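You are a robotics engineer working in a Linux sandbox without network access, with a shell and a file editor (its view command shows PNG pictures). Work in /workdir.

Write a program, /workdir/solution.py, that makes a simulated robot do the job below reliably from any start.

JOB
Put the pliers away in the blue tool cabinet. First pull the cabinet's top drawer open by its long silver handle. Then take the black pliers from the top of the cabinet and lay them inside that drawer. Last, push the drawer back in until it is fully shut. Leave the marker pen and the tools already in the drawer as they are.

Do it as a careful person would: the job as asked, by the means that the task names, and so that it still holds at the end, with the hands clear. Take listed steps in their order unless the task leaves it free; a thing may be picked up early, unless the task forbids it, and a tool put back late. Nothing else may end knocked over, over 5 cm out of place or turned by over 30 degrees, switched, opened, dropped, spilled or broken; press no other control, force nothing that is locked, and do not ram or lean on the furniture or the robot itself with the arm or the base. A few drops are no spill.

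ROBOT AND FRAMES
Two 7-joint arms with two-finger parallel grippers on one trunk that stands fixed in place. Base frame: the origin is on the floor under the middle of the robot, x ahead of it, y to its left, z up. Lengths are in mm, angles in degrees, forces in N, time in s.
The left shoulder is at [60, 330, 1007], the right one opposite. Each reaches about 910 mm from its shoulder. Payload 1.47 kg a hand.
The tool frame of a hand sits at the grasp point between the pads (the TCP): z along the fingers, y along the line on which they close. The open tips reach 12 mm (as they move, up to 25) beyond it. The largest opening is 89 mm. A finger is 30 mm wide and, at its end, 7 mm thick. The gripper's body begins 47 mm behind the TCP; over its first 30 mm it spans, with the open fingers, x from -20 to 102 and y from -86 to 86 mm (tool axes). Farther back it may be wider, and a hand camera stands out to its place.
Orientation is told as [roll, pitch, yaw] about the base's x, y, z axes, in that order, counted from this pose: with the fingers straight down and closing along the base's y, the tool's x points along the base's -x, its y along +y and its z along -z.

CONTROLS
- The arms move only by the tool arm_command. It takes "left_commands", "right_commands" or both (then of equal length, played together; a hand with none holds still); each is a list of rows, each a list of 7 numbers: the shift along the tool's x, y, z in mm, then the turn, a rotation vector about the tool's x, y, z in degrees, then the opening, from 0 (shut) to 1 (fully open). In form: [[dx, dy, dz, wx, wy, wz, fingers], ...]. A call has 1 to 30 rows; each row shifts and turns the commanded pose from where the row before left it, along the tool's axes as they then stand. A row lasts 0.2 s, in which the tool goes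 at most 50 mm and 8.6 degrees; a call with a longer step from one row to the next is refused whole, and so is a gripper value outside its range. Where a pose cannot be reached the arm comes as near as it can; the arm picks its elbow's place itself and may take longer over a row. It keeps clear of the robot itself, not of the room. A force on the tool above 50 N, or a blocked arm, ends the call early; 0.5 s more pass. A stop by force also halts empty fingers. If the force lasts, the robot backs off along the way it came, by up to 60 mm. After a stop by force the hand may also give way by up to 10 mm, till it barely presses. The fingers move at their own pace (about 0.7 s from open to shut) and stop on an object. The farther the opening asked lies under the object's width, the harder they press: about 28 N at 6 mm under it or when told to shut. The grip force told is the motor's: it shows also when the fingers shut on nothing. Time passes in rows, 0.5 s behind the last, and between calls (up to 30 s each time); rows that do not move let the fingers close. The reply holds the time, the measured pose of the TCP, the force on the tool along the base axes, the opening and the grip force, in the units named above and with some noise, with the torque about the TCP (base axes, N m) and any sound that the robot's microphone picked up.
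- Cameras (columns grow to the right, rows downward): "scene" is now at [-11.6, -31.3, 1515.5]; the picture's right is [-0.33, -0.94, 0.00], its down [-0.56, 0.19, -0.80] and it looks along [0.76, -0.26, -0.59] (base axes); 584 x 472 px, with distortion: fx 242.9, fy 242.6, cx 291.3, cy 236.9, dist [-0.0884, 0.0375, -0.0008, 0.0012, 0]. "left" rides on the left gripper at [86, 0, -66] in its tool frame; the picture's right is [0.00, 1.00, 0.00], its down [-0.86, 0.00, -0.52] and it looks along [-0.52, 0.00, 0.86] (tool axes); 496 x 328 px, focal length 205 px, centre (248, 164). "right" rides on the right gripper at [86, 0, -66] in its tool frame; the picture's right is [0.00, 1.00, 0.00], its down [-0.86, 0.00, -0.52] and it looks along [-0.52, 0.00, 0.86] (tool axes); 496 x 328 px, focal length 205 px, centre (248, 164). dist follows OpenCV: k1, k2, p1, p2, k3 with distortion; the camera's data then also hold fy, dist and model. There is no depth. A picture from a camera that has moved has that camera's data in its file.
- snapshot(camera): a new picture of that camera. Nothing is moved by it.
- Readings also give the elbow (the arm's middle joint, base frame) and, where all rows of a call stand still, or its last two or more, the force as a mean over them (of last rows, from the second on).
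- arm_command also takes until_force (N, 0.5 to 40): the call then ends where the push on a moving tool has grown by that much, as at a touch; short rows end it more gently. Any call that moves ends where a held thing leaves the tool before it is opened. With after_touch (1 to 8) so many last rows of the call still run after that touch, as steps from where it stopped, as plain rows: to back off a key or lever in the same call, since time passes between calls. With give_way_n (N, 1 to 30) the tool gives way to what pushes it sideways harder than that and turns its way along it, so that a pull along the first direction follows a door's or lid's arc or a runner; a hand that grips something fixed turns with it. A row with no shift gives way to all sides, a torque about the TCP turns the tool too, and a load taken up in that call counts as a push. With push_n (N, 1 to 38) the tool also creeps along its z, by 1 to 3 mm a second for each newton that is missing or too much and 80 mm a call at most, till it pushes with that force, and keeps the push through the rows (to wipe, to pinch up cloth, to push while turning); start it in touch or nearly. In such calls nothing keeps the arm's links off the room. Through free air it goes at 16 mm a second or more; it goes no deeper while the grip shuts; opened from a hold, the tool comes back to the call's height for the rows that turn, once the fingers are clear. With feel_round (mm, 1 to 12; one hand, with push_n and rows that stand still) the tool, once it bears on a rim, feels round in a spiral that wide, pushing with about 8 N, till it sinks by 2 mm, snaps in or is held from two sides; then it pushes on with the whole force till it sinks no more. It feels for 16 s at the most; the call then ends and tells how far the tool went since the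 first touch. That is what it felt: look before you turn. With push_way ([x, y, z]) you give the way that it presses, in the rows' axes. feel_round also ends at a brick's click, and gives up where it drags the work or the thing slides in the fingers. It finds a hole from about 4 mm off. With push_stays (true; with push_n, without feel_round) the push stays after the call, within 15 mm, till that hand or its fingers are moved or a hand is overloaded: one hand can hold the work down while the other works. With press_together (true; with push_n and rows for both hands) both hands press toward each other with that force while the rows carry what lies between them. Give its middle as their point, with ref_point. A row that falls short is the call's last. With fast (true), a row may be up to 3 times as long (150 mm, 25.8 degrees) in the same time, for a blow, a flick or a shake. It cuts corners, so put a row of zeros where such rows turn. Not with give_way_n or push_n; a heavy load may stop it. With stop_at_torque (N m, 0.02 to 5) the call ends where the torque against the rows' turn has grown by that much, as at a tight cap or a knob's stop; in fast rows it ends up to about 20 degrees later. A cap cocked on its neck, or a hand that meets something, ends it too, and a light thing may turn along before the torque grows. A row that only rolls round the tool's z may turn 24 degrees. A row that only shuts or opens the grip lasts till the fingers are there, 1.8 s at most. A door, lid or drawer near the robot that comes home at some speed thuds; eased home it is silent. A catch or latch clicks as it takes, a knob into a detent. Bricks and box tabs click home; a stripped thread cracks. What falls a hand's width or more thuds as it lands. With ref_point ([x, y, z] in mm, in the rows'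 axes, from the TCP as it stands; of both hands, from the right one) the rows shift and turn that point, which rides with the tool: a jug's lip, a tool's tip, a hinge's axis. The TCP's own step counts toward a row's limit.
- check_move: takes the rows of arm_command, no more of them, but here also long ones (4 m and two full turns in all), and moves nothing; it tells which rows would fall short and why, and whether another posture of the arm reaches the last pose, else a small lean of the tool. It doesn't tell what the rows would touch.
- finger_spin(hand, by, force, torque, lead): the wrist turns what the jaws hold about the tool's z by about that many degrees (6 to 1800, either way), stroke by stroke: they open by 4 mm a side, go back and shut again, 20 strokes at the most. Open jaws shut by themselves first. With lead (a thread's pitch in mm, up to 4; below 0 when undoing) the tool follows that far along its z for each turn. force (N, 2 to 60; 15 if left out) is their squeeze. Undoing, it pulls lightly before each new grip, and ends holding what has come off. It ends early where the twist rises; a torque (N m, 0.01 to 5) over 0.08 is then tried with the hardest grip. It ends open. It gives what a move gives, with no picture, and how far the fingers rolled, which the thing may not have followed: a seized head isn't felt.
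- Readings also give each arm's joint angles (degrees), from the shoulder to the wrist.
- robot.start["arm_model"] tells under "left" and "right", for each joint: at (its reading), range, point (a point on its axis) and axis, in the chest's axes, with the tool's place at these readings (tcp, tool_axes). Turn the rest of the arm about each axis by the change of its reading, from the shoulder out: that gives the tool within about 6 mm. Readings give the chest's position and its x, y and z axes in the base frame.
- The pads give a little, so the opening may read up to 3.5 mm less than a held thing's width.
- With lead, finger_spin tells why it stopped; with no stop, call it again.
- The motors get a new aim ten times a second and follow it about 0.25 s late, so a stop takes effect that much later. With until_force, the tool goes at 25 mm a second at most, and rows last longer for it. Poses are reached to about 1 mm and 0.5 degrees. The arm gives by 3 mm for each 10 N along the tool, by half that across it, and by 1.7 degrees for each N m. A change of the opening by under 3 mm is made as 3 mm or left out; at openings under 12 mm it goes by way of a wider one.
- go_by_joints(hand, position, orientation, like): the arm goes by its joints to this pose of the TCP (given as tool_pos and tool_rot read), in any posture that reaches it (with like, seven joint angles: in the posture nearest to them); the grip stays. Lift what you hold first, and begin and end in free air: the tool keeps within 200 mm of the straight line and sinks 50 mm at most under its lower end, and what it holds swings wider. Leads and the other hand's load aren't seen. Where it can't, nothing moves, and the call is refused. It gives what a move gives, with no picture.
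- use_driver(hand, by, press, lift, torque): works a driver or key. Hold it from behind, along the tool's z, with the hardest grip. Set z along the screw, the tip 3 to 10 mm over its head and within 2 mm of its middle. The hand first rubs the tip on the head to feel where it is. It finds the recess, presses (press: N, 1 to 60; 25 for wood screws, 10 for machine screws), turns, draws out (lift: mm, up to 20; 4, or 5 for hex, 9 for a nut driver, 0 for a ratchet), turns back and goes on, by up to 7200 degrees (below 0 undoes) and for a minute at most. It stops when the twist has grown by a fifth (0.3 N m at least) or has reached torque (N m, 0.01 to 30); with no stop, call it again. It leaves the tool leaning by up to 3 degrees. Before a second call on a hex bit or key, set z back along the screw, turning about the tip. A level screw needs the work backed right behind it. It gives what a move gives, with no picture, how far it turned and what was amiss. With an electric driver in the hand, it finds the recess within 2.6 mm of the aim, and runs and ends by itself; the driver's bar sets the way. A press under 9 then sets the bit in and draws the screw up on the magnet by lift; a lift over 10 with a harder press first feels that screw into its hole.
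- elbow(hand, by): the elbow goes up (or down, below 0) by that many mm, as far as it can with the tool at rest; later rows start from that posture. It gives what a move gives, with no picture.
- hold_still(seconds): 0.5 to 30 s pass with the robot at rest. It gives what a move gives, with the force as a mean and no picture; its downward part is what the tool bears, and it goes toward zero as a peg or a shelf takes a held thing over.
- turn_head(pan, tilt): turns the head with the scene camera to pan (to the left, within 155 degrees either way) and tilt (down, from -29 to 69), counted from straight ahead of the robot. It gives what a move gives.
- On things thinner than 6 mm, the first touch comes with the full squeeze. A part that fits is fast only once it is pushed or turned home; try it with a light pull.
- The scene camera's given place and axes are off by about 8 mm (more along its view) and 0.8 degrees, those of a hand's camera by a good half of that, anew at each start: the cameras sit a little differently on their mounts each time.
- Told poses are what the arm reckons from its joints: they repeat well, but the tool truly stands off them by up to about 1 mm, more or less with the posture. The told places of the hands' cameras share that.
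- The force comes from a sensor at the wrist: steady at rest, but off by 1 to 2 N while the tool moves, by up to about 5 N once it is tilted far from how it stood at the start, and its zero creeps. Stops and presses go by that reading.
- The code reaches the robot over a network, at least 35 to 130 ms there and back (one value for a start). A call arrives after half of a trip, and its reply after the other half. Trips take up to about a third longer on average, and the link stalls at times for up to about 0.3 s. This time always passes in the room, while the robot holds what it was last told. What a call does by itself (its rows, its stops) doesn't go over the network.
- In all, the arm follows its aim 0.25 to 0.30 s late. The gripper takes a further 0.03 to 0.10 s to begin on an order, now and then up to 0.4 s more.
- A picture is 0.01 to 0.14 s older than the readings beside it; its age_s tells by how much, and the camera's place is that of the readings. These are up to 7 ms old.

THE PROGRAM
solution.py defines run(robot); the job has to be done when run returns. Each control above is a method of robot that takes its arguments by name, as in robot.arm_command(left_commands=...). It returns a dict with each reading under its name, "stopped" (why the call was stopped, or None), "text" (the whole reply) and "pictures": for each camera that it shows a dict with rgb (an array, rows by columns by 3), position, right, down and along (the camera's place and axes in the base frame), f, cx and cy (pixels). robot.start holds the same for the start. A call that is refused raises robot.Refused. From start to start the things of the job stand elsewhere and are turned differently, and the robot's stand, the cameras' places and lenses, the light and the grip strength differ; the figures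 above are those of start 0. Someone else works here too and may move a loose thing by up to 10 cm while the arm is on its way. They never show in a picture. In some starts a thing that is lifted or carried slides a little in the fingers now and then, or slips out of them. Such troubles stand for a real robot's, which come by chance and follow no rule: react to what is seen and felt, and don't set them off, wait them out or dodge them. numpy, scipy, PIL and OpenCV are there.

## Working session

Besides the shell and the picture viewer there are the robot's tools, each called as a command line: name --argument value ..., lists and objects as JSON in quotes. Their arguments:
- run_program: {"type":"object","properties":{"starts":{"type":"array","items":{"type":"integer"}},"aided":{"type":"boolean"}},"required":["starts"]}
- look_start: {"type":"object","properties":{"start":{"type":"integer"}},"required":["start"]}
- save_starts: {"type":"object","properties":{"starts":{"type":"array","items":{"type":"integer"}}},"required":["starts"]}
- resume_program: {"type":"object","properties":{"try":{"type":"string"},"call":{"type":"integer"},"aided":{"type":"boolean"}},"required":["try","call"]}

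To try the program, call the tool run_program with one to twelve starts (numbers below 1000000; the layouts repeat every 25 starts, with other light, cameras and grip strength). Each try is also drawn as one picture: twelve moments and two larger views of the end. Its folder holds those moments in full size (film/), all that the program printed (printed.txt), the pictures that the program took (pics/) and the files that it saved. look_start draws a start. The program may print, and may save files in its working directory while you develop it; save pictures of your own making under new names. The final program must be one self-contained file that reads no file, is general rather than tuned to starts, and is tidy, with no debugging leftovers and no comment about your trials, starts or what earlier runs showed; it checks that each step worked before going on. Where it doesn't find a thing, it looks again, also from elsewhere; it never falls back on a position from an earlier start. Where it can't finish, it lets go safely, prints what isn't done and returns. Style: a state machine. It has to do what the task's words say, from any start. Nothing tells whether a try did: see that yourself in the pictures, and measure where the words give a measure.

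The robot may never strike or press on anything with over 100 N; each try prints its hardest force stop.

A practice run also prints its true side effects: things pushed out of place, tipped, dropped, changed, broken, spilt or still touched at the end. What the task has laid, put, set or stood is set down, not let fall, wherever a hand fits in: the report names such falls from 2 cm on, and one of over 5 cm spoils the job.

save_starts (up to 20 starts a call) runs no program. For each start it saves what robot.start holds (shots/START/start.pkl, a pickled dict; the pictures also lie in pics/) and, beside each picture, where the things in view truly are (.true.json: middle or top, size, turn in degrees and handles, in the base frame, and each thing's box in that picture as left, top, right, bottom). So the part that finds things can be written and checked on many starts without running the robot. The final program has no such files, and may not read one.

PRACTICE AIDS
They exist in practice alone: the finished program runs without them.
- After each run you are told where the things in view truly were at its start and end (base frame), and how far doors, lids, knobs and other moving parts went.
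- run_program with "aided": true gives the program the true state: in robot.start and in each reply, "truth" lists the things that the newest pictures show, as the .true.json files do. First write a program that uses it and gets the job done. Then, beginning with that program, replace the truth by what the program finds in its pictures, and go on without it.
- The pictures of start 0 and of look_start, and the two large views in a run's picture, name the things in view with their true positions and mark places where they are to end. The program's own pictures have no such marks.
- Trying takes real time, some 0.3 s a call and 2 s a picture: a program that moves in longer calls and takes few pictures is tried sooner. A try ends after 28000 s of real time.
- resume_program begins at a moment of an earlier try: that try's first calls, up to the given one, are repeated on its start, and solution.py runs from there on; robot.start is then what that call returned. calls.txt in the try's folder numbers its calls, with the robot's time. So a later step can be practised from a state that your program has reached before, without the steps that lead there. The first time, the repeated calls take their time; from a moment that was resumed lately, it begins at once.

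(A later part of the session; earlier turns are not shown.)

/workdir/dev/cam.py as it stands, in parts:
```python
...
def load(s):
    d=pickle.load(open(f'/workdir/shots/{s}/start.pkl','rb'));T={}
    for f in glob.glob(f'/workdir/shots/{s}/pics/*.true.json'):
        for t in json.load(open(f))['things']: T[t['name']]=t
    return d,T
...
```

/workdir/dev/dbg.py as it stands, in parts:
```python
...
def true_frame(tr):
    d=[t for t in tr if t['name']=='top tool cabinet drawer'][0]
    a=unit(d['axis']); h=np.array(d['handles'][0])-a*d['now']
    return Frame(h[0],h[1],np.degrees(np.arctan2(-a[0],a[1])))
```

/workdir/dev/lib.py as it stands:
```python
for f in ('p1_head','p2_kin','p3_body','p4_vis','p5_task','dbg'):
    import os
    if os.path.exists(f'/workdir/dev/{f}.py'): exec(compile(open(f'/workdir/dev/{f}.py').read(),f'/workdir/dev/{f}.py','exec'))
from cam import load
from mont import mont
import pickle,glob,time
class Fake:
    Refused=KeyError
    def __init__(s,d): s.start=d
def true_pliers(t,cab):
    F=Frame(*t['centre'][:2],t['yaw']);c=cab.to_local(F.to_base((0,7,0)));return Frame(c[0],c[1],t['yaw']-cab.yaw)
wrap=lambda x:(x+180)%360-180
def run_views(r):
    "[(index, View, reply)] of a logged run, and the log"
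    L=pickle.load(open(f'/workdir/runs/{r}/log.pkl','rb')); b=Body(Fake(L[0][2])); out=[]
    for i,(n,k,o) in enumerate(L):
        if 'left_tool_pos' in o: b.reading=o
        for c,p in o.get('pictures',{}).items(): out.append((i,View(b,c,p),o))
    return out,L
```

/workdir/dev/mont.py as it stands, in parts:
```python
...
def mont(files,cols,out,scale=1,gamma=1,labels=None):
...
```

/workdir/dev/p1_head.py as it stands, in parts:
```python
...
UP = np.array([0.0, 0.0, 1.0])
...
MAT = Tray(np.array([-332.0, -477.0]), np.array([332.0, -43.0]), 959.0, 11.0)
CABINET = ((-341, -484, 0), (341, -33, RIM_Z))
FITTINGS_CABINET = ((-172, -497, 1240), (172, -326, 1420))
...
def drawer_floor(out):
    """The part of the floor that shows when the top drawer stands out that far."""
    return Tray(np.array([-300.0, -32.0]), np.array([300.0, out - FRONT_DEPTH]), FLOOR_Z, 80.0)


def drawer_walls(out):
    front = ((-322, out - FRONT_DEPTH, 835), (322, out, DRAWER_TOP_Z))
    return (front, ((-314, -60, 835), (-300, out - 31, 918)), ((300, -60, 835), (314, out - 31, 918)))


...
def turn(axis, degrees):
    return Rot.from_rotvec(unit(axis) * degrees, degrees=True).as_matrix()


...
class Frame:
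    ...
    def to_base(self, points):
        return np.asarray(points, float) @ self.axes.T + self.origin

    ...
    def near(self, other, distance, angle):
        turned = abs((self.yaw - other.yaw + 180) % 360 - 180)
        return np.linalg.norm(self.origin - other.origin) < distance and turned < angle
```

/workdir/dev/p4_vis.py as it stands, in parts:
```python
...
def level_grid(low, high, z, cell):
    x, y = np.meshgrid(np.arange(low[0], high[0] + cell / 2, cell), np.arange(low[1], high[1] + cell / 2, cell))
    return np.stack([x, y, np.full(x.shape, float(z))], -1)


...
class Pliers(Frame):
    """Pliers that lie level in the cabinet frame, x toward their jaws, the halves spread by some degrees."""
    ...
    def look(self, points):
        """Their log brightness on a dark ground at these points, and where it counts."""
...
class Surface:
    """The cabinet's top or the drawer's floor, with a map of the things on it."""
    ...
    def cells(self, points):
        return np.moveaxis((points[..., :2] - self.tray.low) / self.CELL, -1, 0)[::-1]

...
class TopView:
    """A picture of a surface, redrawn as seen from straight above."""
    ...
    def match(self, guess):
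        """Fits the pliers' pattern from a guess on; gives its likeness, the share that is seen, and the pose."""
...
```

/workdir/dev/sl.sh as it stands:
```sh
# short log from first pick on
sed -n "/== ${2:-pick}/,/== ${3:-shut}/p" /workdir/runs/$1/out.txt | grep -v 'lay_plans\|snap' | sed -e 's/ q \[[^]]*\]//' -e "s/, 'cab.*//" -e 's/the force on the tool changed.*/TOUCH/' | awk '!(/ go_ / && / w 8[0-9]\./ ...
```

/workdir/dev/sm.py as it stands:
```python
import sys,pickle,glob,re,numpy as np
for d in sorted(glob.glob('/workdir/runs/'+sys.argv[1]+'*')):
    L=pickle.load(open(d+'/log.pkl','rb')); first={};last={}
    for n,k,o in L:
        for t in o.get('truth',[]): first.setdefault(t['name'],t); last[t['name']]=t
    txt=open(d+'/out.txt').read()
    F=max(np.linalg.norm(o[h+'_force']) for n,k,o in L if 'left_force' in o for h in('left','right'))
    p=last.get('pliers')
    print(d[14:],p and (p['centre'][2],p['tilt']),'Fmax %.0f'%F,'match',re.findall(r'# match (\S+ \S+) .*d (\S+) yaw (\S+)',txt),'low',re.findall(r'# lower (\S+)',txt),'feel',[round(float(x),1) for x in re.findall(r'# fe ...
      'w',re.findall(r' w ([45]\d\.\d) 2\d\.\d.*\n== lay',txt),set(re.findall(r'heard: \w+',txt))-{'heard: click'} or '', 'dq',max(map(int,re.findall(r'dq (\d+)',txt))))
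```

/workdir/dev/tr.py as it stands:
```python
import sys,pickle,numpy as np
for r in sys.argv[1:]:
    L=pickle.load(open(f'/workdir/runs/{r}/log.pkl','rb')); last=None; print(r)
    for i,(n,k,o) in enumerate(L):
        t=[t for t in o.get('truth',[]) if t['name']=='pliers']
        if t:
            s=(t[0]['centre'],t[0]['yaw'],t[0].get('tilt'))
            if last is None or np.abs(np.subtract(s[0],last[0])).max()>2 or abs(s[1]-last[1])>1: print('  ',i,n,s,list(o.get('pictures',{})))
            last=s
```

```bash
cd /workdir/dev && python3 sm.py 013; sh sl.sh 013_start29 find shut; python3 tr.py 013_start29
```

```text
013_start19 (860.0, 1) Fmax 6 match [('0.8 0.99', '0.3', '0.1')] low ['-1.2'] feel [-1.1, -0.0] w ['54.0']  dq 9
013_start20 (860.0, 1) Fmax 6 match [('0.82 0.96', '0.8', '0.0')] low ['-1.2'] feel [0.3, -0.2] w ['53.6']  dq 33
013_start21 (860.0, 1) Fmax 8 match [('0.69 0.45', '2.2', '0.3')] low ['1.4'] feel [-2.9, -0.0] w ['54.1']  dq 9
013_start22 (860.0, 1) Fmax 7 match [('0.82 0.82', '0.6', '0.4')] low ['-0.7'] feel [-2.1, -0.3] w ['55.2']  dq 10
013_start24 (860.0, 1) Fmax 7 match [('0.79 0.96', '0.5', '0.1')] low ['-0.8'] feel [-0.7, 0.2] w ['53.1']  dq 12
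013_start25 (860.0, 1) Fmax 6 match [('0.86 0.96', '1.2', '-0.1')] low ['-0.8'] feel [-5.8, -0.0] w ['54.5']  dq 5
013_start26 (860.0, 1) Fmax 6 match [('0.83 0.95', '0.2', '0.1')] low ['-0.8'] feel [1.5, -0.1] w ['54.0']  dq 7
013_start27 (860.0, 1) Fmax 9 match [('0.64 0.63', '2.6', '0.3'), ('0.68 0.89', '3.5', '0.2')] low ['-0.9'] feel [-1.8, 0.1] w ['54.3', '54.9']  dq 21
013_start28 (860.0, 1) Fmax 6 match [('0.82 0.97', '0.9', '-0.2')] low ['1.7'] feel [4.3, -0.2] w ['53.0']  dq 9
013_start29 (860.0, 1) Fmax 6 match [('0.78 0.53', '0.8', '0.2'), ('0.78 0.6', '1.6', '0.2'), ('0.41 0.44', '4.5', '-0.2'), ('0.41 0.44', '2.9', '-0.2'), ('0.82 0.8', '0.9', '-0.4'), ('0.86 0.86', '0.4', '-0.1')] low ['0.4'] feel [-1.1, -0.6] w ['49.6', '49.3', '54.8']  dq 37
013_start30 (860.0, 1) Fmax 9 match [('0.73 0.99', '2.2', '-0.1')] low ['-0.8'] feel [-2.1, -0.1] w ['55.3']  dq 6
013_start42 (860.0, 1) Fmax 6 match [('0.75 0.99', '3.2', '0.1')] low ['-1.2'] feel [1.2, -0.3] w []  dq 7
== find
# begin (110, 4.2, 'right', None
# find_pliers (0.88, ([164.2, -228.6], 151.9), 1, 959.0) (3.7s)
# find_pliers (0.43, ([-1.9, 169.0], 317.7), 0, 852.0) (3.3s)
== pick
# begin (3, 4.0, 'right', ([1.0, -0.0, 28.0], [-0.64, 0.0, -0.77], 51, 78)
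# find_pliers (0.88, ([167.8, -226.7], 152.2), 0, 959.0) (3.2s)
   43 arm r t 106.1 [839.2, -369.1, 1067.0] [0.1, 40.2, 151.6] F [0.9, 0.6, 0.3] T [-0.06, 0.16, -0.06] w 78.0 0.1   
   44 arm r t 106.9 [842.8, -368.3, 1066.2] [0.2, 39.7, 152.2] F [1.1, 0.6, 0.4] T [-0.05, 0.19, -0.08] w 78.0 0.0   
   45 arm r t 111.4 [869.1, -380.1, 991.0] [-1.0, 40.1, 151.4] F [-0.2, 0.7, 1.7] T [-0.03, 0.15, -0.04] w 78.0 0.6  row 5 (right hand): TOUCH
   46 arm r t 113.4 [843.1, -366.2, 1065.8] [-0.3, 40.2, 151.3] F [1.2, 0.6, 0.3] T [-0.06, 0.18, -0.08] w 78.0 0.0   
Trying to take the pliers: the fingers did not get down beside them.
== find
   47 go_ r t 115.7 [790.1, -381.3, 1104.0] [0.0, 28.1, -180.0] F [0.7, 0.8, 0.0] T [-0.09, 0.1, -0.06] w 78.0 0.1 dq 3  
# begin (130, 2.2, 'right', None
   48 arm r t 116.9 [789.8, -381.9, 1104.2] [0.0, 28.1, 180.0] F [0.8, 0.8, -0.2] T [-0.1, 0.1, -0.05] w 88.7 0.1   
# find_pliers (0.88, ([198.4, -268.3], 94.7), 14, 959.0) (3.9s)
# find_pliers (0.43, ([-1.6, 169.4], 317.9), 0, 852.0) (3.2s)
== pick
== nudge
# begin (7, 6.7, 'right', None
# find_pliers (0.75, ([201.2, -267.3], 95.9), 16, 959.0) (3.7s)
   52 arm r t 143.3 [928.3, -360.1, 1038.5] [0.2, 52.0, 179.9] F [1.2, 0.8, -0.3] T [-0.06, 0.11, -0.09] w 0.0 23.4   
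   53 arm r t 144.2 [931.9, -360.3, 1038.2] [0.2, 52.0, 179.8] F [1.0, 1.0, 0.0] T [-0.07, 0.13, -0.11] w 0.0 22.5   
   54 arm r t 146.8 [932.0, -358.8, 988.7] [0.2, 52.0, 179.9] F [1.1, 1.0, -0.2] T [-0.08, 0.09, -0.1] w 0.0 22.8   
   55 arm r t 151.5 [850.8, -364.9, 989.0] [0.2, 52.0, 179.8] F [1.0, 1.7, 0.7] T [-0.06, 0.15, -0.1] w 0.0 22.9   
   56 arm r t 153.0 [858.5, -364.3, 988.2] [0.2, 52.0, 179.9] F [1.0, 0.6, -0.2] T [-0.04, 0.1, -0.07] w 0.0 23.4   
   57 arm r t 154.4 [858.2, -364.2, 1037.5] [0.2, 52.0, 179.9] F [1.0, 0.6, 0.1] T [-0.05, 0.12, -0.06] w 0.0 22.5   
== find
   58 go_ r t 156.8 [792.4, -394.5, 1142.8] [29.3, 17.5, -125.4] F [0.5, 0.2, 0.2] T [-0.02, 0.07, -0.02] w 0.0 22.6 dq 3  
# begin (66, 3.7, 'right', None
   59 arm r t 158.3 [792.1, -394.7, 1142.2] [29.3, 17.5, -125.4] F [0.7, 0.5, -0.2] T [-0.07, 0.08, -0.04] w 88.7 0.1   
# find_pliers (0.89, ([192.8, -262.6], 145.5), 0, 959.0) (3.8s)
# find_pliers (0.0, ([-300.0, -32.0], 348.0), 0, 852.0) (2.3s)
== pick
# begin (1, 5.7, 'right', ([4.0, -0.0, 27.0], [-0.74, 0.0, -0.67], 51, 77)
# find_pliers (0.87, ([197.2, -261.7], 145.4), 0, 959.0) (3.5s)
   64 arm r t 177.8 [863.1, -395.6, 1061.4] [0.0, 47.9, 145.0] F [0.9, 0.4, 0.3] T [-0.03, 0.15, -0.07] w 78.0 0.0   
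   65 arm r t 178.6 [866.4, -394.6, 1061.0] [0.0, 47.9, 145.1] F [1.0, 0.5, 0.3] T [-0.04, 0.16, -0.08] w 78.0 0.2   
   66 arm r t 182.4 [895.8, -415.6, 987.9] [-0.1, 48.0, 145.0] F [1.1, 0.8, 0.5] T [-0.06, 0.18, -0.11] w 78.0 0.1   
   67 arm r t 184.4 [895.2, -415.2, 982.3] [0.0, 48.1, 145.1] F [1.8, 0.7, 1.3] T [-0.04, 0.19, -0.12] w 78.0 0.1  row 7 (right hand): TOUCH
   68 arm r t 185.2 [895.3, -415.2, 986.1] [-0.1, 48.1, 145.0] F [1.2, 0.5, 0.3] T [-0.04, 0.18, -0.1] w 78.0 0.0   
# match 0.78 0.53 ([196.4, -262.1], 145.6) d 0.8 yaw 0.2
   70 arm r t 186.8 [895.2, -415.4, 985.8] [0.0, 48.1, 145.1] F [1.0, 0.1, 0.5] T [-0.06, 0.19, -0.11] w 56.0 0.1   
   71 arm r t 188.6 [895.2, -415.3, 986.4] [0.2, 48.1, 145.5] F [0.8, -0.8, 0.7] T [-0.04, 0.18, -0.12] w 49.6 27.6   
   72 arm r t 190.0 [895.0, -415.7, 1023.4] [0.2, 48.0, 145.5] F [1.2, 0.6, -1.8] T [-0.04, 0.17, -0.1] w 49.6 28.0   
== lay
   73 go_ r t 192.4 [857.5, -374.8, 1024.5] [0.1, 47.9, 143.2] F [1.1, 0.8, 0.5] T [-0.05, 0.17, -0.1] w 0.0 21.7 dq 0 ght hand): the held thing left 
   74 hol r t 193.7 [857.6, -374.3, 1023.8] [0.1, 47.9, 143.2] F [1.1, 0.7, 0.4] T [-0.06, 0.17, -0.1] w 0.0 22.3   
Trying to lay the pliers in the drawer: they slipped out on the way.
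== find
   75 go_ r t 196.6 [781.4, -376.4, 1104.4] [0.3, 27.9, -179.8] F [0.5, 0.5, 0.1] T [-0.06, 0.09, -0.06] w 0.0 23.0 dq 0  
# begin (140, 2.4, 'right', None
   76 arm r t 198.2 [781.3, -376.4, 1104.8] [-0.1, 28.1, -179.9] F [0.6, 0.5, 0.0] T [-0.05, 0.09, -0.04] w 88.7 0.0   
# find_pliers (0.88, ([160.8, -222.3], 138.9), 1, 959.0) (3.8s)
# find_pliers (0.46, ([-76.1, 195.2], 330.8), 0, 852.0) (3.3s)
== pick
# begin (1, 4.6, 'right', ([1.0, -0.0, 28.0], [-0.64, 0.0, -0.77], 51, 78)
# find_pliers (0.89, ([163.7, -223.0], 139.1), 0, 959.0) (4.1s)
   80 arm r t 217.4 [839.5, -357.6, 1066.8] [-0.3, 40.1, 138.4] F [1.0, 0.4, 0.5] T [-0.02, 0.17, -0.07] w 77.7 0.0   
   81 arm r t 218.2 [842.7, -358.2, 1066.6] [0.6, 39.9, 138.9] F [0.8, 0.6, 0.5] T [-0.04, 0.15, -0.06] w 77.7 0.1   
   82 arm r t 222.2 [864.8, -377.3, 986.7] [-0.2, 40.1, 138.9] F [0.8, 0.4, 0.5] T [-0.02, 0.14, -0.06] w 77.7 0.1   
   83 arm r t 224.1 [865.0, -376.6, 982.2] [-0.1, 40.1, 139.0] F [0.7, 0.4, 1.6] T [-0.05, 0.18, -0.05] w 78.0 0.9  row 6 (right hand): TOUCH
   84 arm r t 225.0 [864.8, -376.5, 987.4] [-0.2, 40.1, 138.9] F [0.9, 0.3, 0.6] T [-0.01, 0.17, -0.06] w 77.7 0.1   
# match 0.78 0.6 ([164.3, -224.4], 139.3) d 1.6 yaw 0.2
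   86 arm r t 226.4 [864.7, -377.3, 987.4] [-0.1, 40.1, 138.9] F [-0.1, -1.0, 1.1] T [-0.05, 0.18, -0.06] w 56.0 0.7   
   87 arm r t 228.1 [864.7, -376.9, 988.2] [-0.3, 40.1, 138.8] F [1.8, -0.4, 2.8] T [-0.06, 0.18, -0.05] w 49.3 28.0   
   88 arm r t 229.5 [864.5, -377.2, 1024.7] [-0.3, 39.9, 138.7] F [1.1, 0.5, -1.7] T [-0.02, 0.2, -0.08] w 49.3 27.6   
== lay
   89 go_ r t 231.8 [790.4, -294.0, 1025.4] [-0.1, 40.2, 128.9] F [0.8, 0.5, -1.3] T [-0.02, 0.17, -0.07] w 49.3 27.3 dq 1  
   90 go_ r t 232.9 [716.7, -211.0, 1024.6] [0.3, 39.9, 119.2] F [0.8, 0.5, -1.5] T [-0.01, 0.16, -0.06] w 49.3 27.9 dq 2  
   91 go_ r t 234.0 [641.6, -128.3, 1025.2] [-0.1, 39.9, 108.6] F [0.4, 0.2, -1.4] T [0.03, 0.09, -0.01] w 49.3 27.5 dq 2  
   92 go_ r t 236.0 [568.8, -45.1, 1025.0] [-0.3, 40.0, 98.8] F [0.6, 0.0, -1.3] T [0.06, 0.09, 0.0] w 49.3 27.8 dq 3  
   93 arm r t 238.0 [567.3, -44.5, 918.8] [0.0, 40.0, 98.9] F [0.6, 0.0, -1.0] T [0.08, 0.11, -0.01] w 49.3 27.5   
   94 arm r t 239.3 [567.7, -44.7, 899.2] [0.1, 40.1, 98.9] F [0.5, 0.1, 0.6] T [0.01, 0.1, -0.02] w 0.0 21.6  row 2 (right hand): the held thing left
   95 hol r t 240.6 [567.7, -44.8, 899.5] [0.1, 40.1, 98.8] F [0.7, 0.2, 0.6] T [0.01, 0.11, -0.03] w 0.0 22.8   
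   96 arm r t 242.6 [567.8, -44.7, 1024.3] [0.0, 40.0, 98.8] F [0.4, 0.2, 0.5] T [-0.01, 0.08, 0.0] w 0.0 22.6   
Trying to lay the pliers in the drawer: they slipped out on the way down.
== find
   97 go_ r t 245.1 [567.6, -17.2, 1067.6] [0.0, 11.9, 90.2] F [0.1, 0.1, 0.5] T [-0.01, 0.03, 0.01] w 0.0 22.8 dq 5  
# begin (866, 1.1, 'right', None
   98 arm r t 246.7 [568.0, -17.2, 1067.1] [0.0, 11.9, 90.2] F [0.2, 0.1, 0.1] T [-0.02, 0.03, 0.01] w 88.7 0.1   
# find_pliers (0.43, ([-284.2, -43.6], 78.8), 13, 959.0) (3.5s)
# find_pliers (0.8, ([-132.0, 107.8], 98.3), 2, 852.0) (3.4s)
== pick
# begin (1, 1.1, 'right', ([-29.0, -0.0, 27.0], [-0.41, 0.0, -0.91], 54, 83)
# find_pliers (0.76, ([-132.4, 107.6], 98.4), 2, 852.0) (3.8s)
   102 arm r t 268.8 [573.2, -56.7, 965.7] [0.0, 23.7, 97.8] F [0.2, 0.2, 0.6] T [-0.02, 0.04, 0.01] w 82.9 0.1   
   103 arm r t 269.6 [572.2, -56.2, 965.6] [0.2, 24.2, 98.4] F [0.3, 0.1, 0.5] T [-0.02, 0.05, 0.0] w 82.9 0.0   
   104 arm r t 274.0 [574.8, -75.5, 877.5] [0.0, 24.1, 98.1] F [0.1, 0.1, 0.6] T [0.01, 0.02, 0.01] w 82.9 0.1   
   105 arm r t 275.9 [575.4, -75.6, 871.7] [0.0, 24.1, 98.1] F [0.4, 0.0, 1.1] T [0.01, 0.01, 0.01] w 82.9 0.2  row 7 (right hand): TOUCH
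   106 arm r t 276.9 [575.1, -75.4, 879.0] [0.0, 24.1, 98.1] F [0.3, -0.1, 0.5] T [0.02, 0.05, 0.0] w 82.9 0.0   
# match 0.41 0.44 ([-131.9, 103.1], 98.2) d 4.5 yaw -0.2
   108 arm r t 280.1 [571.7, -54.9, 965.1] [0.0, 24.1, 98.1] F [0.6, 0.3, 0.3] T [-0.04, 0.08, -0.02] w 82.9 0.0   
Trying to take the pliers: they do not lie between the fingers.
== find
# begin (898, 1.1, 'right', None
   110 arm r t 284.1 [549.7, 16.5, 1058.7] [8.4, 19.7, 138.0] F [0.3, 0.2, 0.0] T [-0.04, 0.04, 0.0] w 88.7 0.1   
# find_pliers (0.51, ([-315.0, -56.4], 97.4), 0, 959.0) (2.7s)
# find_pliers (0.87, ([-134.0, 108.6], 97.8), 2, 852.0) (2.3s)
== pick
# begin (1, 1.0, 'right', ([-29.0, -0.0, 27.0], [-0.41, 0.0, -0.91], 54, 82)
# find_pliers (0.75, ([-131.8, 106.2], 98.2), 3, 852.0) (2.6s)
   114 arm r t 301.9 [570.9, -55.3, 965.5] [-0.2, 23.9, 97.5] F [0.5, 0.0, 0.4] T [0.01, 0.06, -0.02] w 81.5 0.0   
   115 arm r t 302.7 [572.7, -57.9, 965.6] [0.0, 24.3, 97.6] F [0.5, 0.1, 0.4] T [-0.02, 0.08, -0.01] w 81.5 0.1   
   116 arm r t 306.9 [575.7, -76.0, 876.8] [0.1, 23.8, 97.9] F [0.3, 0.6, 0.4] T [-0.07, 0.05, -0.01] w 81.5 0.0   
   117 arm r t 308.7 [575.8, -75.9, 871.9] [0.0, 23.8, 97.9] F [0.3, 0.2, 0.9] T [-0.04, -0.01, -0.01] w 81.5 0.0  row 6 (right hand): TOUCH
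   118 arm r t 309.7 [575.4, -75.9, 879.2] [0.1, 23.8, 97.9] F [0.2, 0.1, 0.3] T [-0.01, 0.03, 0.0] w 81.5 0.1   
# match 0.41 0.44 ([-131.9, 103.2], 98.0) d 2.9 yaw -0.2
   120 arm r t 312.1 [573.2, -57.9, 965.7] [0.0, 23.8, 97.9] F [0.3, 0.3, 0.2] T [-0.05, 0.04, 0.0] w 81.5 0.0   
Trying to take the pliers: they do not lie between the fingers.
== find
# begin (912, 1.1, 'right', None
   122 arm r t 315.9 [550.3, 15.1, 1058.7] [8.4, 19.7, 137.7] F [0.3, 0.3, 0.3] T [-0.05, 0.05, -0.01] w 88.7 0.0   
# find_pliers (0.51, ([-314.9, -56.0], 98.2), 0, 959.0) (2.8s)
# find_pliers (0.87, ([-133.8, 108.6], 97.7), 2, 852.0) (3.2s)
== pick
# begin (1, 0.9, 'right', ([-27.0, 0.0, 25.0], [-0.14, 0.0, -0.99], 54, 82)
# find_pliers (0.85, ([-137.7, 104.4], 97.8), 1, 852.0) (3.5s)
   127 arm r t 337.5 [572.1, -65.2, 966.3] [0.0, -8.0, -82.9] F [0.0, 0.3, 0.1] T [-0.05, 0.0, 0.0] w 81.5 0.0   
   128 arm r t 338.2 [567.9, -68.3, 967.2] [0.0, -8.0, -82.3] F [0.0, 0.2, 0.2] T [-0.04, 0.0, 0.0] w 81.5 0.1   
   129 arm r t 342.5 [568.8, -76.2, 874.1] [-0.1, -8.0, -82.3] F [0.0, 0.1, 0.0] T [-0.03, 0.0, 0.0] w 81.5 0.1   
   130 arm r t 344.3 [569.7, -76.3, 868.9] [0.0, -8.0, -82.4] F [0.1, 0.2, 0.7] T [-0.03, -0.02, -0.01] w 81.5 0.2  row 6 (right hand): TOUCH
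   131 arm r t 345.3 [569.4, -76.2, 877.0] [0.0, -8.0, -82.4] F [0.1, 0.4, -0.1] T [-0.06, 0.0, 0.0] w 81.5 0.0   
# match 0.82 0.8 ([-138.3, 105.0], 97.4) d 0.9 yaw -0.4
   133 arm r t 346.8 [569.5, -76.3, 876.7] [0.0, -8.0, -82.4] F [0.4, 0.1, -0.2] T [-0.04, 0.01, 0.0] w 58.9 0.5   
   134 arm r t 348.0 [569.8, -76.3, 877.1] [0.1, -8.0, -82.4] F [-0.4, -0.2, 2.4] T [-0.05, 0.0, 0.0] w 54.8 28.1   
   135 arm r t 349.3 [569.4, -76.3, 914.9] [0.3, -7.9, -82.4] F [0.0, 0.2, 0.3] T [-0.02, 0.0, -0.01] w 12.8 2.8  row 4 (right hand): the held thing l
   136 hol r t 350.5 [569.3, -76.3, 914.8] [0.2, -8.0, -82.4] F [0.0, 0.2, -0.1] T [-0.03, 0.0, -0.01] w 0.0 14.5   
Trying to take the pliers: they slipped out as they were lifted.
== find
   137 go_ r t 352.5 [565.6, -77.6, 1066.2] [0.2, 11.7, -89.9] F [0.0, 0.3, -0.6] T [-0.01, 0.01, -0.02] w 0.0 14.9 dq 2  
# begin (950, 1.1, 'right', None
   138 arm r t 354.5 [565.7, -78.3, 1066.4] [0.0, 11.8, -90.0] F [-0.1, 0.1, -0.3] T [-0.01, -0.02, -0.02] w 88.7 0.1   
# find_pliers (0.45, ([-37.0, -134.2], 145.0), 16, 959.0) (2.3s)
# find_pliers (0.87, ([-139.5, 104.9], 96.0), 2, 852.0) (2.1s)
== pick
# begin (1, 0.4, 'right', ([-25.0, -0.0, 23.0], [0.0, 0.0, -1.0], 54, 83)
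# find_pliers (0.89, ([-139.0, 105.0], 96.0), 1, 852.0) (3.0s)
   142 arm r t 370.6 [566.2, -72.8, 965.2] [0.1, 0.1, -84.3] F [0.1, 0.1, -0.1] T [-0.01, 0.01, -0.01] w 82.9 0.0   
   143 arm r t 371.4 [567.1, -73.1, 965.1] [0.1, 0.1, -84.3] F [-0.2, 0.2, -0.1] T [-0.02, -0.04, -0.01] w 82.9 0.1   
   144 arm r t 375.7 [565.9, -73.7, 872.8] [-0.2, -0.4, -84.3] F [-0.1, 0.2, -0.1] T [-0.03, -0.01, -0.02] w 82.9 0.1   
   145 arm r t 377.6 [566.2, -73.2, 866.8] [-0.1, -0.4, -84.3] F [0.0, 0.1, 0.7] T [-0.04, -0.02, -0.02] w 82.9 0.3  row 7 (right hand): TOUCH
   146 arm r t 378.6 [565.7, -73.2, 874.2] [-0.1, -0.4, -84.3] F [0.0, 0.1, -0.1] T [0.0, -0.01, -0.02] w 82.9 0.1   
# match 0.86 0.86 ([-139.3, 105.3], 95.9) d 0.4 yaw -0.1
   148 arm r t 380.0 [566.4, -73.6, 874.4] [-0.1, -0.4, -84.3] F [0.6, -0.1, -0.1] T [-0.01, 0.0, -0.01] w 58.9 0.3   
   149 arm r t 381.2 [566.4, -73.3, 875.1] [0.0, -0.2, -84.4] F [1.7, -0.8, 1.9] T [0.0, -0.14, -0.04] w 54.8 27.8   
   150 arm r t 382.6 [565.9, -73.3, 912.5] [-0.2, -0.3, -84.3] F [0.1, 0.2, -2.3] T [-0.05, 0.01, -0.01] w 54.8 28.0   
== lay
   151 go_ r t 383.8 [566.2, -72.7, 912.3] [-0.1, 0.1, -84.3] F [-0.2, 0.0, -2.4] T [-0.02, -0.04, -0.01] w 54.8 28.0 dq 2  
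   152 go_ r t 384.6 [568.3, -71.2, 911.6] [-0.1, 0.1, -84.3] F [-0.1, 0.1, -2.0] T [-0.04, -0.03, -0.01] w 54.8 28.2 dq 3  
   153 go_ r t 385.4 [570.6, -69.5, 912.5] [-0.1, 0.1, -84.3] F [-0.1, 0.2, -2.2] T [-0.07, -0.02, -0.02] w 54.8 28.0 dq 3  
   154 arm r t 387.2 [570.6, -70.9, 883.8] [-0.1, 0.1, -84.3] F [-0.1, 0.1, -2.0] T [-0.05, -0.02, -0.02] w 54.8 28.0   
   155 arm r t 389.4 [570.9, -69.9, 875.5] [-0.1, 0.1, -84.3] F [-0.1, 0.4, -1.9] T [-0.09, -0.03, -0.01] w 54.8 27.9  row 8 (right hand): TOUCH
# lower 0.4 (0.0s)
   156 arm r t 390.5 [570.7, -69.8, 875.6] [0.4, -0.1, -84.3] F [0.0, 0.0, 0.1] T [-0.01, -0.01, 0.0] w 70.8 0.1   
   157 arm r t 391.7 [571.4, -70.4, 896.9] [0.4, -0.1, -84.3] F [-0.2, 0.3, -0.1] T [-0.05, -0.03, -0.02] w 70.8 0.0   
   158 arm r t 392.5 [571.0, -69.4, 913.1] [0.4, -0.1, -84.3] F [-0.2, 0.3, -0.4] T [-0.03, -0.04, -0.02] w 70.8 0.0   
== check
   159 arm r t 393.7 [571.1, -69.6, 913.2] [0.4, -0.1, -84.3] F [0.0, 0.4, -0.3] T [-0.05, -0.01, -0.02] w 88.7 0.0   
# find_pliers (0.84, ([-136.4, 108.5], 94.2), 1, 852.0) (3.4s)
== shut_drawer
013_start29
   0 start ([870.0, -380.0, 968.0], 152.0, 1) ['scene', 'right', 'left']
   45 arm_command ([912.0, -424.0, 968.0], 101.0, 2) []
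   55 arm_command ([899.0, -413.0, 968.0], 145.0, 1) []
   71 arm_command ([902.0, -411.0, 968.0], 145.0, 1) []
   72 arm_command ([902.0, -411.0, 1004.0], 145.0, 1) []
   73 go_by_joints ([867.0, -376.0, 968.0], 139.0, 1) []
   87 arm_command ([872.0, -373.0, 968.0], 138.0, 1) []
   88 arm_command ([871.0, -373.0, 1004.0], 138.0, 1) []
   89 go_by_joints ([798.0, -291.0, 1005.0], 128.0, 1) []
   90 go_by_joints ([724.0, -209.0, 1004.0], 118.0, 1) []
   91 go_by_joints ([650.0, -128.0, 1005.0], 108.0, 1) []
   92 go_by_joints ([577.0, -46.0, 1004.0], 98.0, 1) []
   93 arm_command ([575.0, -46.0, 898.0], 98.0, 1) []
   94 arm_command ([575.0, -46.0, 860.0], 98.0, 1) []
   150 arm_command ([572.0, -48.0, 897.0], 95.0, 1) []
   154 arm_command ([577.0, -45.0, 868.0], 95.0, 1) []
   155 arm_command ([577.0, -44.0, 860.0], 95.0, 1) []
   170 arm_command ([577.0, -359.0, 860.0], 95.0, 1) []
```

View /workdir/runs/013_start29/film.png

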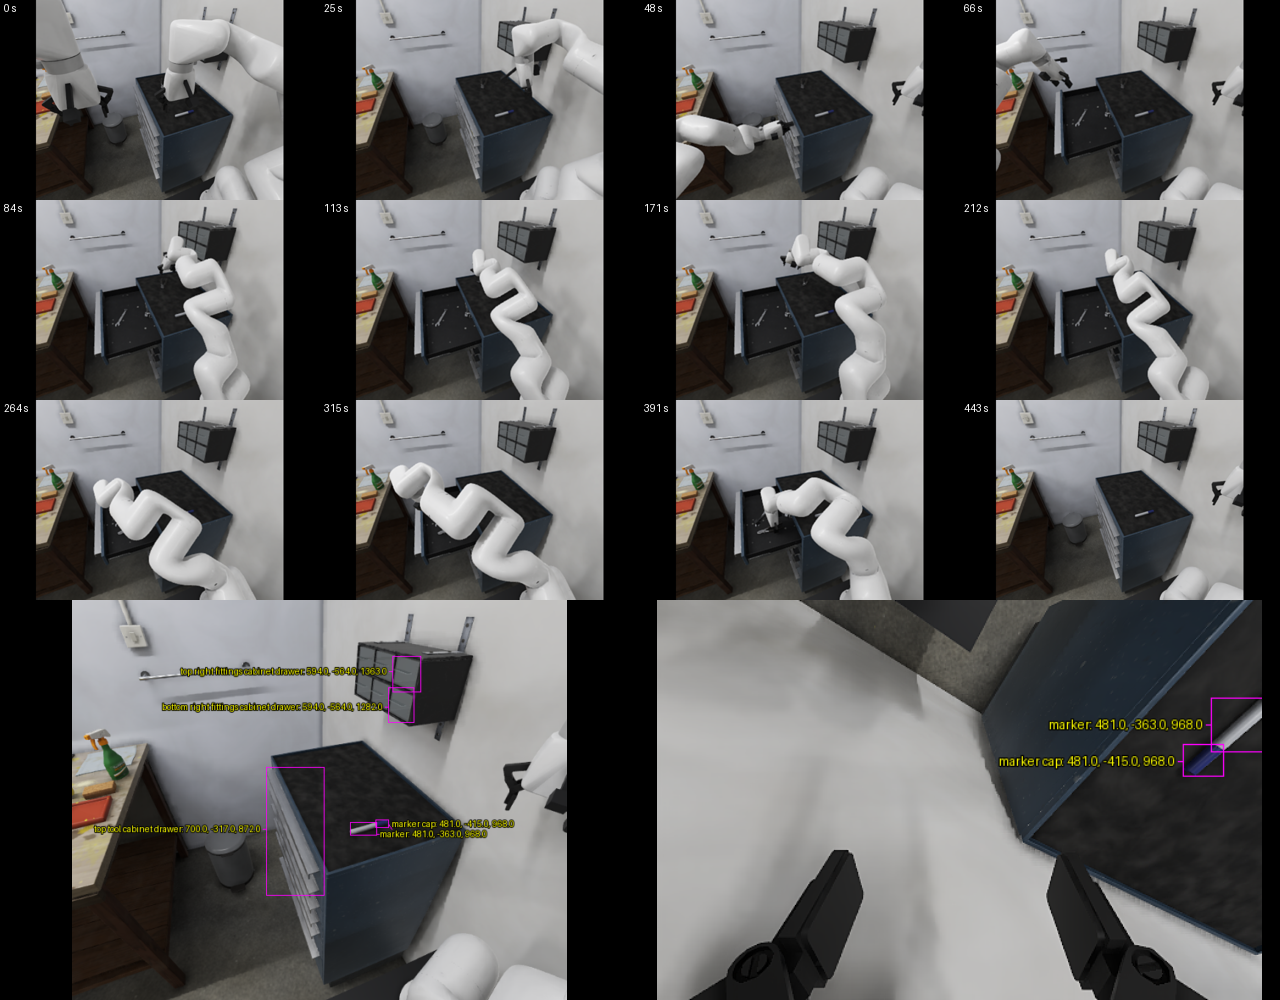

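```bash
cd /workdir/dev && cat show.py; cat > t5.py <<'E'
from lib import *
import sys
ims=[]
for arg in sys.argv[1:]:
    r,idx=arg.split(':'); vs,L=run_views(r); cab=true_frame(L[0][2]['truth'])
    for i in map(int,idx.split(',')):
        v,o=[(v,o) for j,v,o in vs if j==i][0]
        t=[t for j in range(i+1) for t in L[j][2].get('truth',[]) if t['name']=='pliers'][-1]
        p=true_pliers(t,cab); p=Pliers(*p.origin[:2],p.yaw)
        S=Surface(MAT,(FITTINGS_CABINET,),True) if t['centre'][2]>950 else Surface(drawer_floor(310),(CABINET,*drawer_walls(310)),False)
        T=TopView(v,cab,S); l,s,q=T.match(p); print(r,i,round(l,2),round(s,2),q.origin.round(),round(q.yaw),round(q.spread))
        patch=level_grid((-124,-82),(123,81),0,1.0); cells=S.cells(q.to_base(patch))
        sh=ndimage.map_coordinates(T.shade,cells,order=1); se=ndimage.map_coordinates(T.seen.astype(float),cells,order=1)
        lk,ct=Pliers(0,0,0,q.spread).look(patch)
        g=lambda a,m:cv2.resize(np.dstack([np.clip(128+150*a,0,255)*m]*2+[np.clip(128+150*a,0,255)]).astype(np.uint8),(496,328))
        ims+=[np.clip(v.rgb[...,::-1]*1.6,0,255).astype(np.uint8),g(sh,se),g(lk,ct)]
mont(ims,3,'/tmp/a1.png',0.8,1)
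E
python3 t5.py 013_start29:107,132 013_start27:$(grep -B1 '# match' ../runs/013_start27/out.txt | grep snap | awk '{print $1}' | paste -sd,); cat mont.py
```

```text
import sys,pickle,numpy as np,cv2
from PIL import Image
# usage: show.py out.png run:idx,idx ... 
ims=[]
for a in sys.argv[2:]:
    r,ix=a.split(':'); L=pickle.load(open(f'/workdir/runs/{r}/log.pkl','rb'))
    for i in ix.split(','):
        for c,p in L[int(i)][2]['pictures'].items():
            im=(255*(np.asarray(p['rgb'])/255.)**0.55).astype(np.uint8)
            im=cv2.resize(im,(744,492),interpolation=cv2.INTER_CUBIC)
            cv2.putText(im,f'{r} {i} {c}',(5,20),0,0.6,(255,255,0),1); ims.append(im)
while len(ims)%2: ims.append(ims[0]*0)
Image.fromarray(np.vstack([np.hstack(ims[i:i+2]) for i in range(0,len(ims),2)])).save(sys.argv[1])
013_start29 107 0.4 0.45 [-128.  103.    0.] 98 5
013_start29 132 0.83 0.8 [-135.  106.    0.] 97 0
013_start27 47 0.64 0.62 [ -62. -197.    0.] 143 0
013_start27 64 0.69 0.88 [ -59. -144.    0.] 149 0
import sys,cv2,numpy as np
def mont(files,cols,out,scale=1,gamma=1,labels=None):
    ims=[]
    for i,f in enumerate(files):
        im=cv2.imread(f) if isinstance(f,str) else f
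        if gamma!=1: im=(255*(im/255.)**gamma).astype(np.uint8)
        im=cv2.resize(im,None,fx=scale,fy=scale,interpolation=cv2.INTER_AREA if scale<1 else cv2.INTER_CUBIC)
        if labels: cv2.putText(im,str(labels[i]),(5,20),0,0.6,(0,255,255),2)
        ims.append(im)
    h=max(i.shape[0] for i in ims);w=max(i.shape[1] for i in ims)
    rows=(len(ims)+cols-1)//cols
    M=np.zeros((rows*h,cols*w,3),np.uint8)
    for i,im in enumerate(ims):
        M[i//cols*h:i//cols*h+im.shape[0],i%cols*w:i%cols*w+im.shape[1]]=im
    cv2.imwrite(out,M)
```

View /tmp/a1.png

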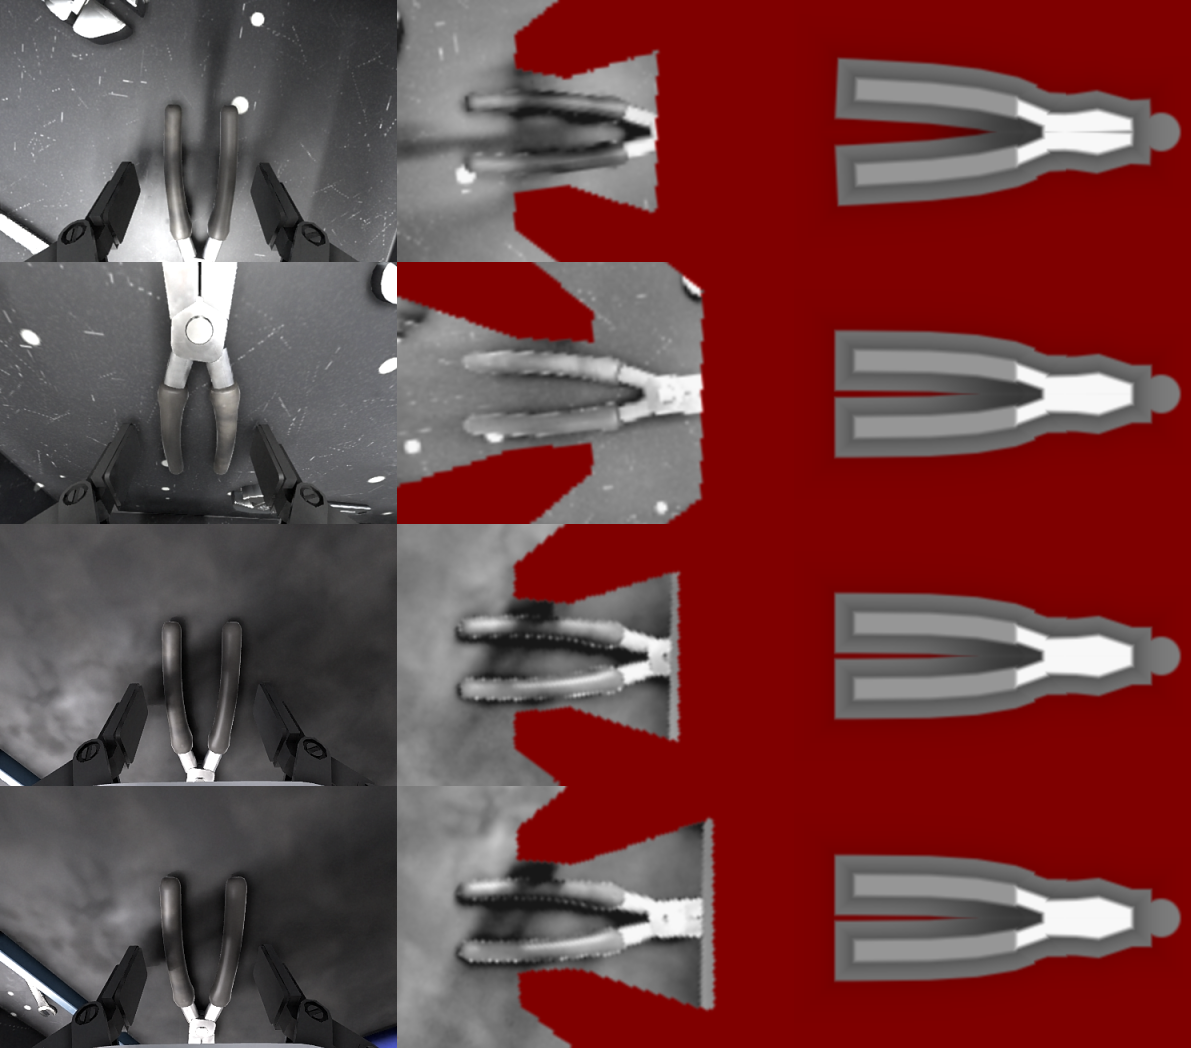

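```bash
cd /workdir/dev && cat > t6.py <<'E'
from lib import *
import re,os
rng=np.random.default_rng(0)
for d in sorted(glob.glob('/workdir/runs/*')):
    if not os.path.exists(d+'/log.pkl'): continue
    L=pickle.load(open(d+'/log.pkl','rb'))
    if 'truth' not in L[0][2]: continue
    try: cab=true_frame([t for n,k,o in L for t in o.get('truth',[])])
    except Exception: continue
    prev=None
    for i,(n,k,o) in enumerate(L):
        for t in o.get('truth',[]):
            if t['name']=='pliers':
                if prev and t['centre'][2]==968 and prev['centre'][2]==968 and np.linalg.norm(np.subtract(t['centre'],prev['centre']))>20 and min(o['left_grip_width'],o['right_grip_width'])>30:
                    a,b=true_pliers(prev,cab),true_pliers(t,cab)
                    print(d[14:],i,n,a.origin[:2].round(),round(wrap(a.yaw)),'->',b.origin[:2].round(),round(wrap(b.yaw)),'d',round(np.linalg.norm(a.origin-b.origin)),round(wrap(b.yaw-a.yaw)))
                prev=t
E
python3 t6.py
cat > t7.py <<'E'
from lib import *
import re,os
rng=np.random.default_rng(0); R=[]
for d in sorted(glob.glob('/workdir/runs/01[23]*')):
    txt=open(d+'/out.txt').read(); idx=[int(x) for x in re.findall(r'(\d+) snap \w+\n# match',txt)]
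    vs,L=run_views(d[14:]); cab=true_frame([t for n,k,o in L for t in o.get('truth',[])])
    for i in idx:
        v,o=[(v,o) for j,v,o in vs if j==i][0]
        t=[t for j in range(i+1) for t in L[j][2].get('truth',[]) if t['name']=='pliers'][-1]
        p=true_pliers(t,cab)
        S=Surface(MAT,(FITTINGS_CABINET,),True) if t['centre'][2]>950 else Surface(drawer_floor(310),(CABINET,*drawer_walls(310)),False)
        T=TopView(v,cab,S)
        for k in range(12):
            g=Pliers(*(p.origin+turn(UP,rng.uniform(0,360))[:,0]*rng.uniform(35,100))[:2],p.yaw+rng.uniform(-50,50))
            l,s,q=T.match(g); R.append((l,s,q.near(g,12,8),q.near(g,7,4)))
R=np.array(R,float);R=R[R[:,1]>0.25];print(len(R))
for th in (0.25,0.3,0.35,0.4,0.5,0.58): print(th,((R[:,0]>th)&(R[:,2]>0)).mean().round(3),((R[:,0]>th)&(R[:,3]>0)).mean().round(3))
E
python3 t7.py; grep -h '# match' ../runs/01[23]*/out.txt | awk '{print $3,$4,$(NF-2),$NF}' | sort -n | paste -sd'|'
```

```text
007_start12 40 arm_command [ -30. -152.] -49 -> [  -4. -188.] -12 d 44 37
007_start7 40 arm_command [ -83. -185.] 7 -> [ -95. -239.] 5 d 55 -2
012_start12 43 arm_command [ -30. -152.] -49 -> [ -96. -142.] -72 d 67 -23
012_start18 34 arm_command [-118. -121.] 40 -> [ -55. -191.] 53 d 94 13
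013_start29 45 arm_command [ 167. -232.] 152 -> [ 205. -271.] 101 d 55 -51
281
0.25 0.032 0.004
0.3 0.021 0.004
0.35 0.014 0.004
0.4 0.011 0.0
0.5 0.0 0.0
0.58 0.0 0.0
0.41 0.44 2.9 -0.2|0.41 0.44 4.5 -0.2|0.64 0.63 2.6 0.3|0.66 0.33 5.8 -0.3|0.66 0.34 5.5 -0.5|0.68 0.89 3.5 0.2|0.68 0.93 4.2 0.3|0.69 0.45 2.2 0.3|0.73 0.99 2.2 -0.1|0.75 0.99 3.2 0.1|0.76 0.56 0.4 -0.1|0.78 0.53 0.8 0.2|0.78 0.57 0.9 0.3|0.78 0.6 1.6 0.2|0.79 0.96 0.5 0.1|0.79 1.0 0.3 0.3|0.8 0.94 0.5 0.1|0.8 0.99 0.3 0.1|0.82 0.8 0.9 -0.4|0.82 0.82 0.6 0.4|0.82 0.96 0.8 0.0|0.82 0.97 0.9 -0.2|0.83 0.83 0.6 -0.1|0.83 0.95 0.2 0.1|0.83 0.96 0.2 0.5|0.84 0.97 0.9 -0.1|0.86 0.86 0.4 -0.1|0.86 0.96 1.2 -0.1|0.86 0.98 1.1 0.5|0.86 0.99 0.9 -0.1|0.88 0.98 0.4 0.2
```

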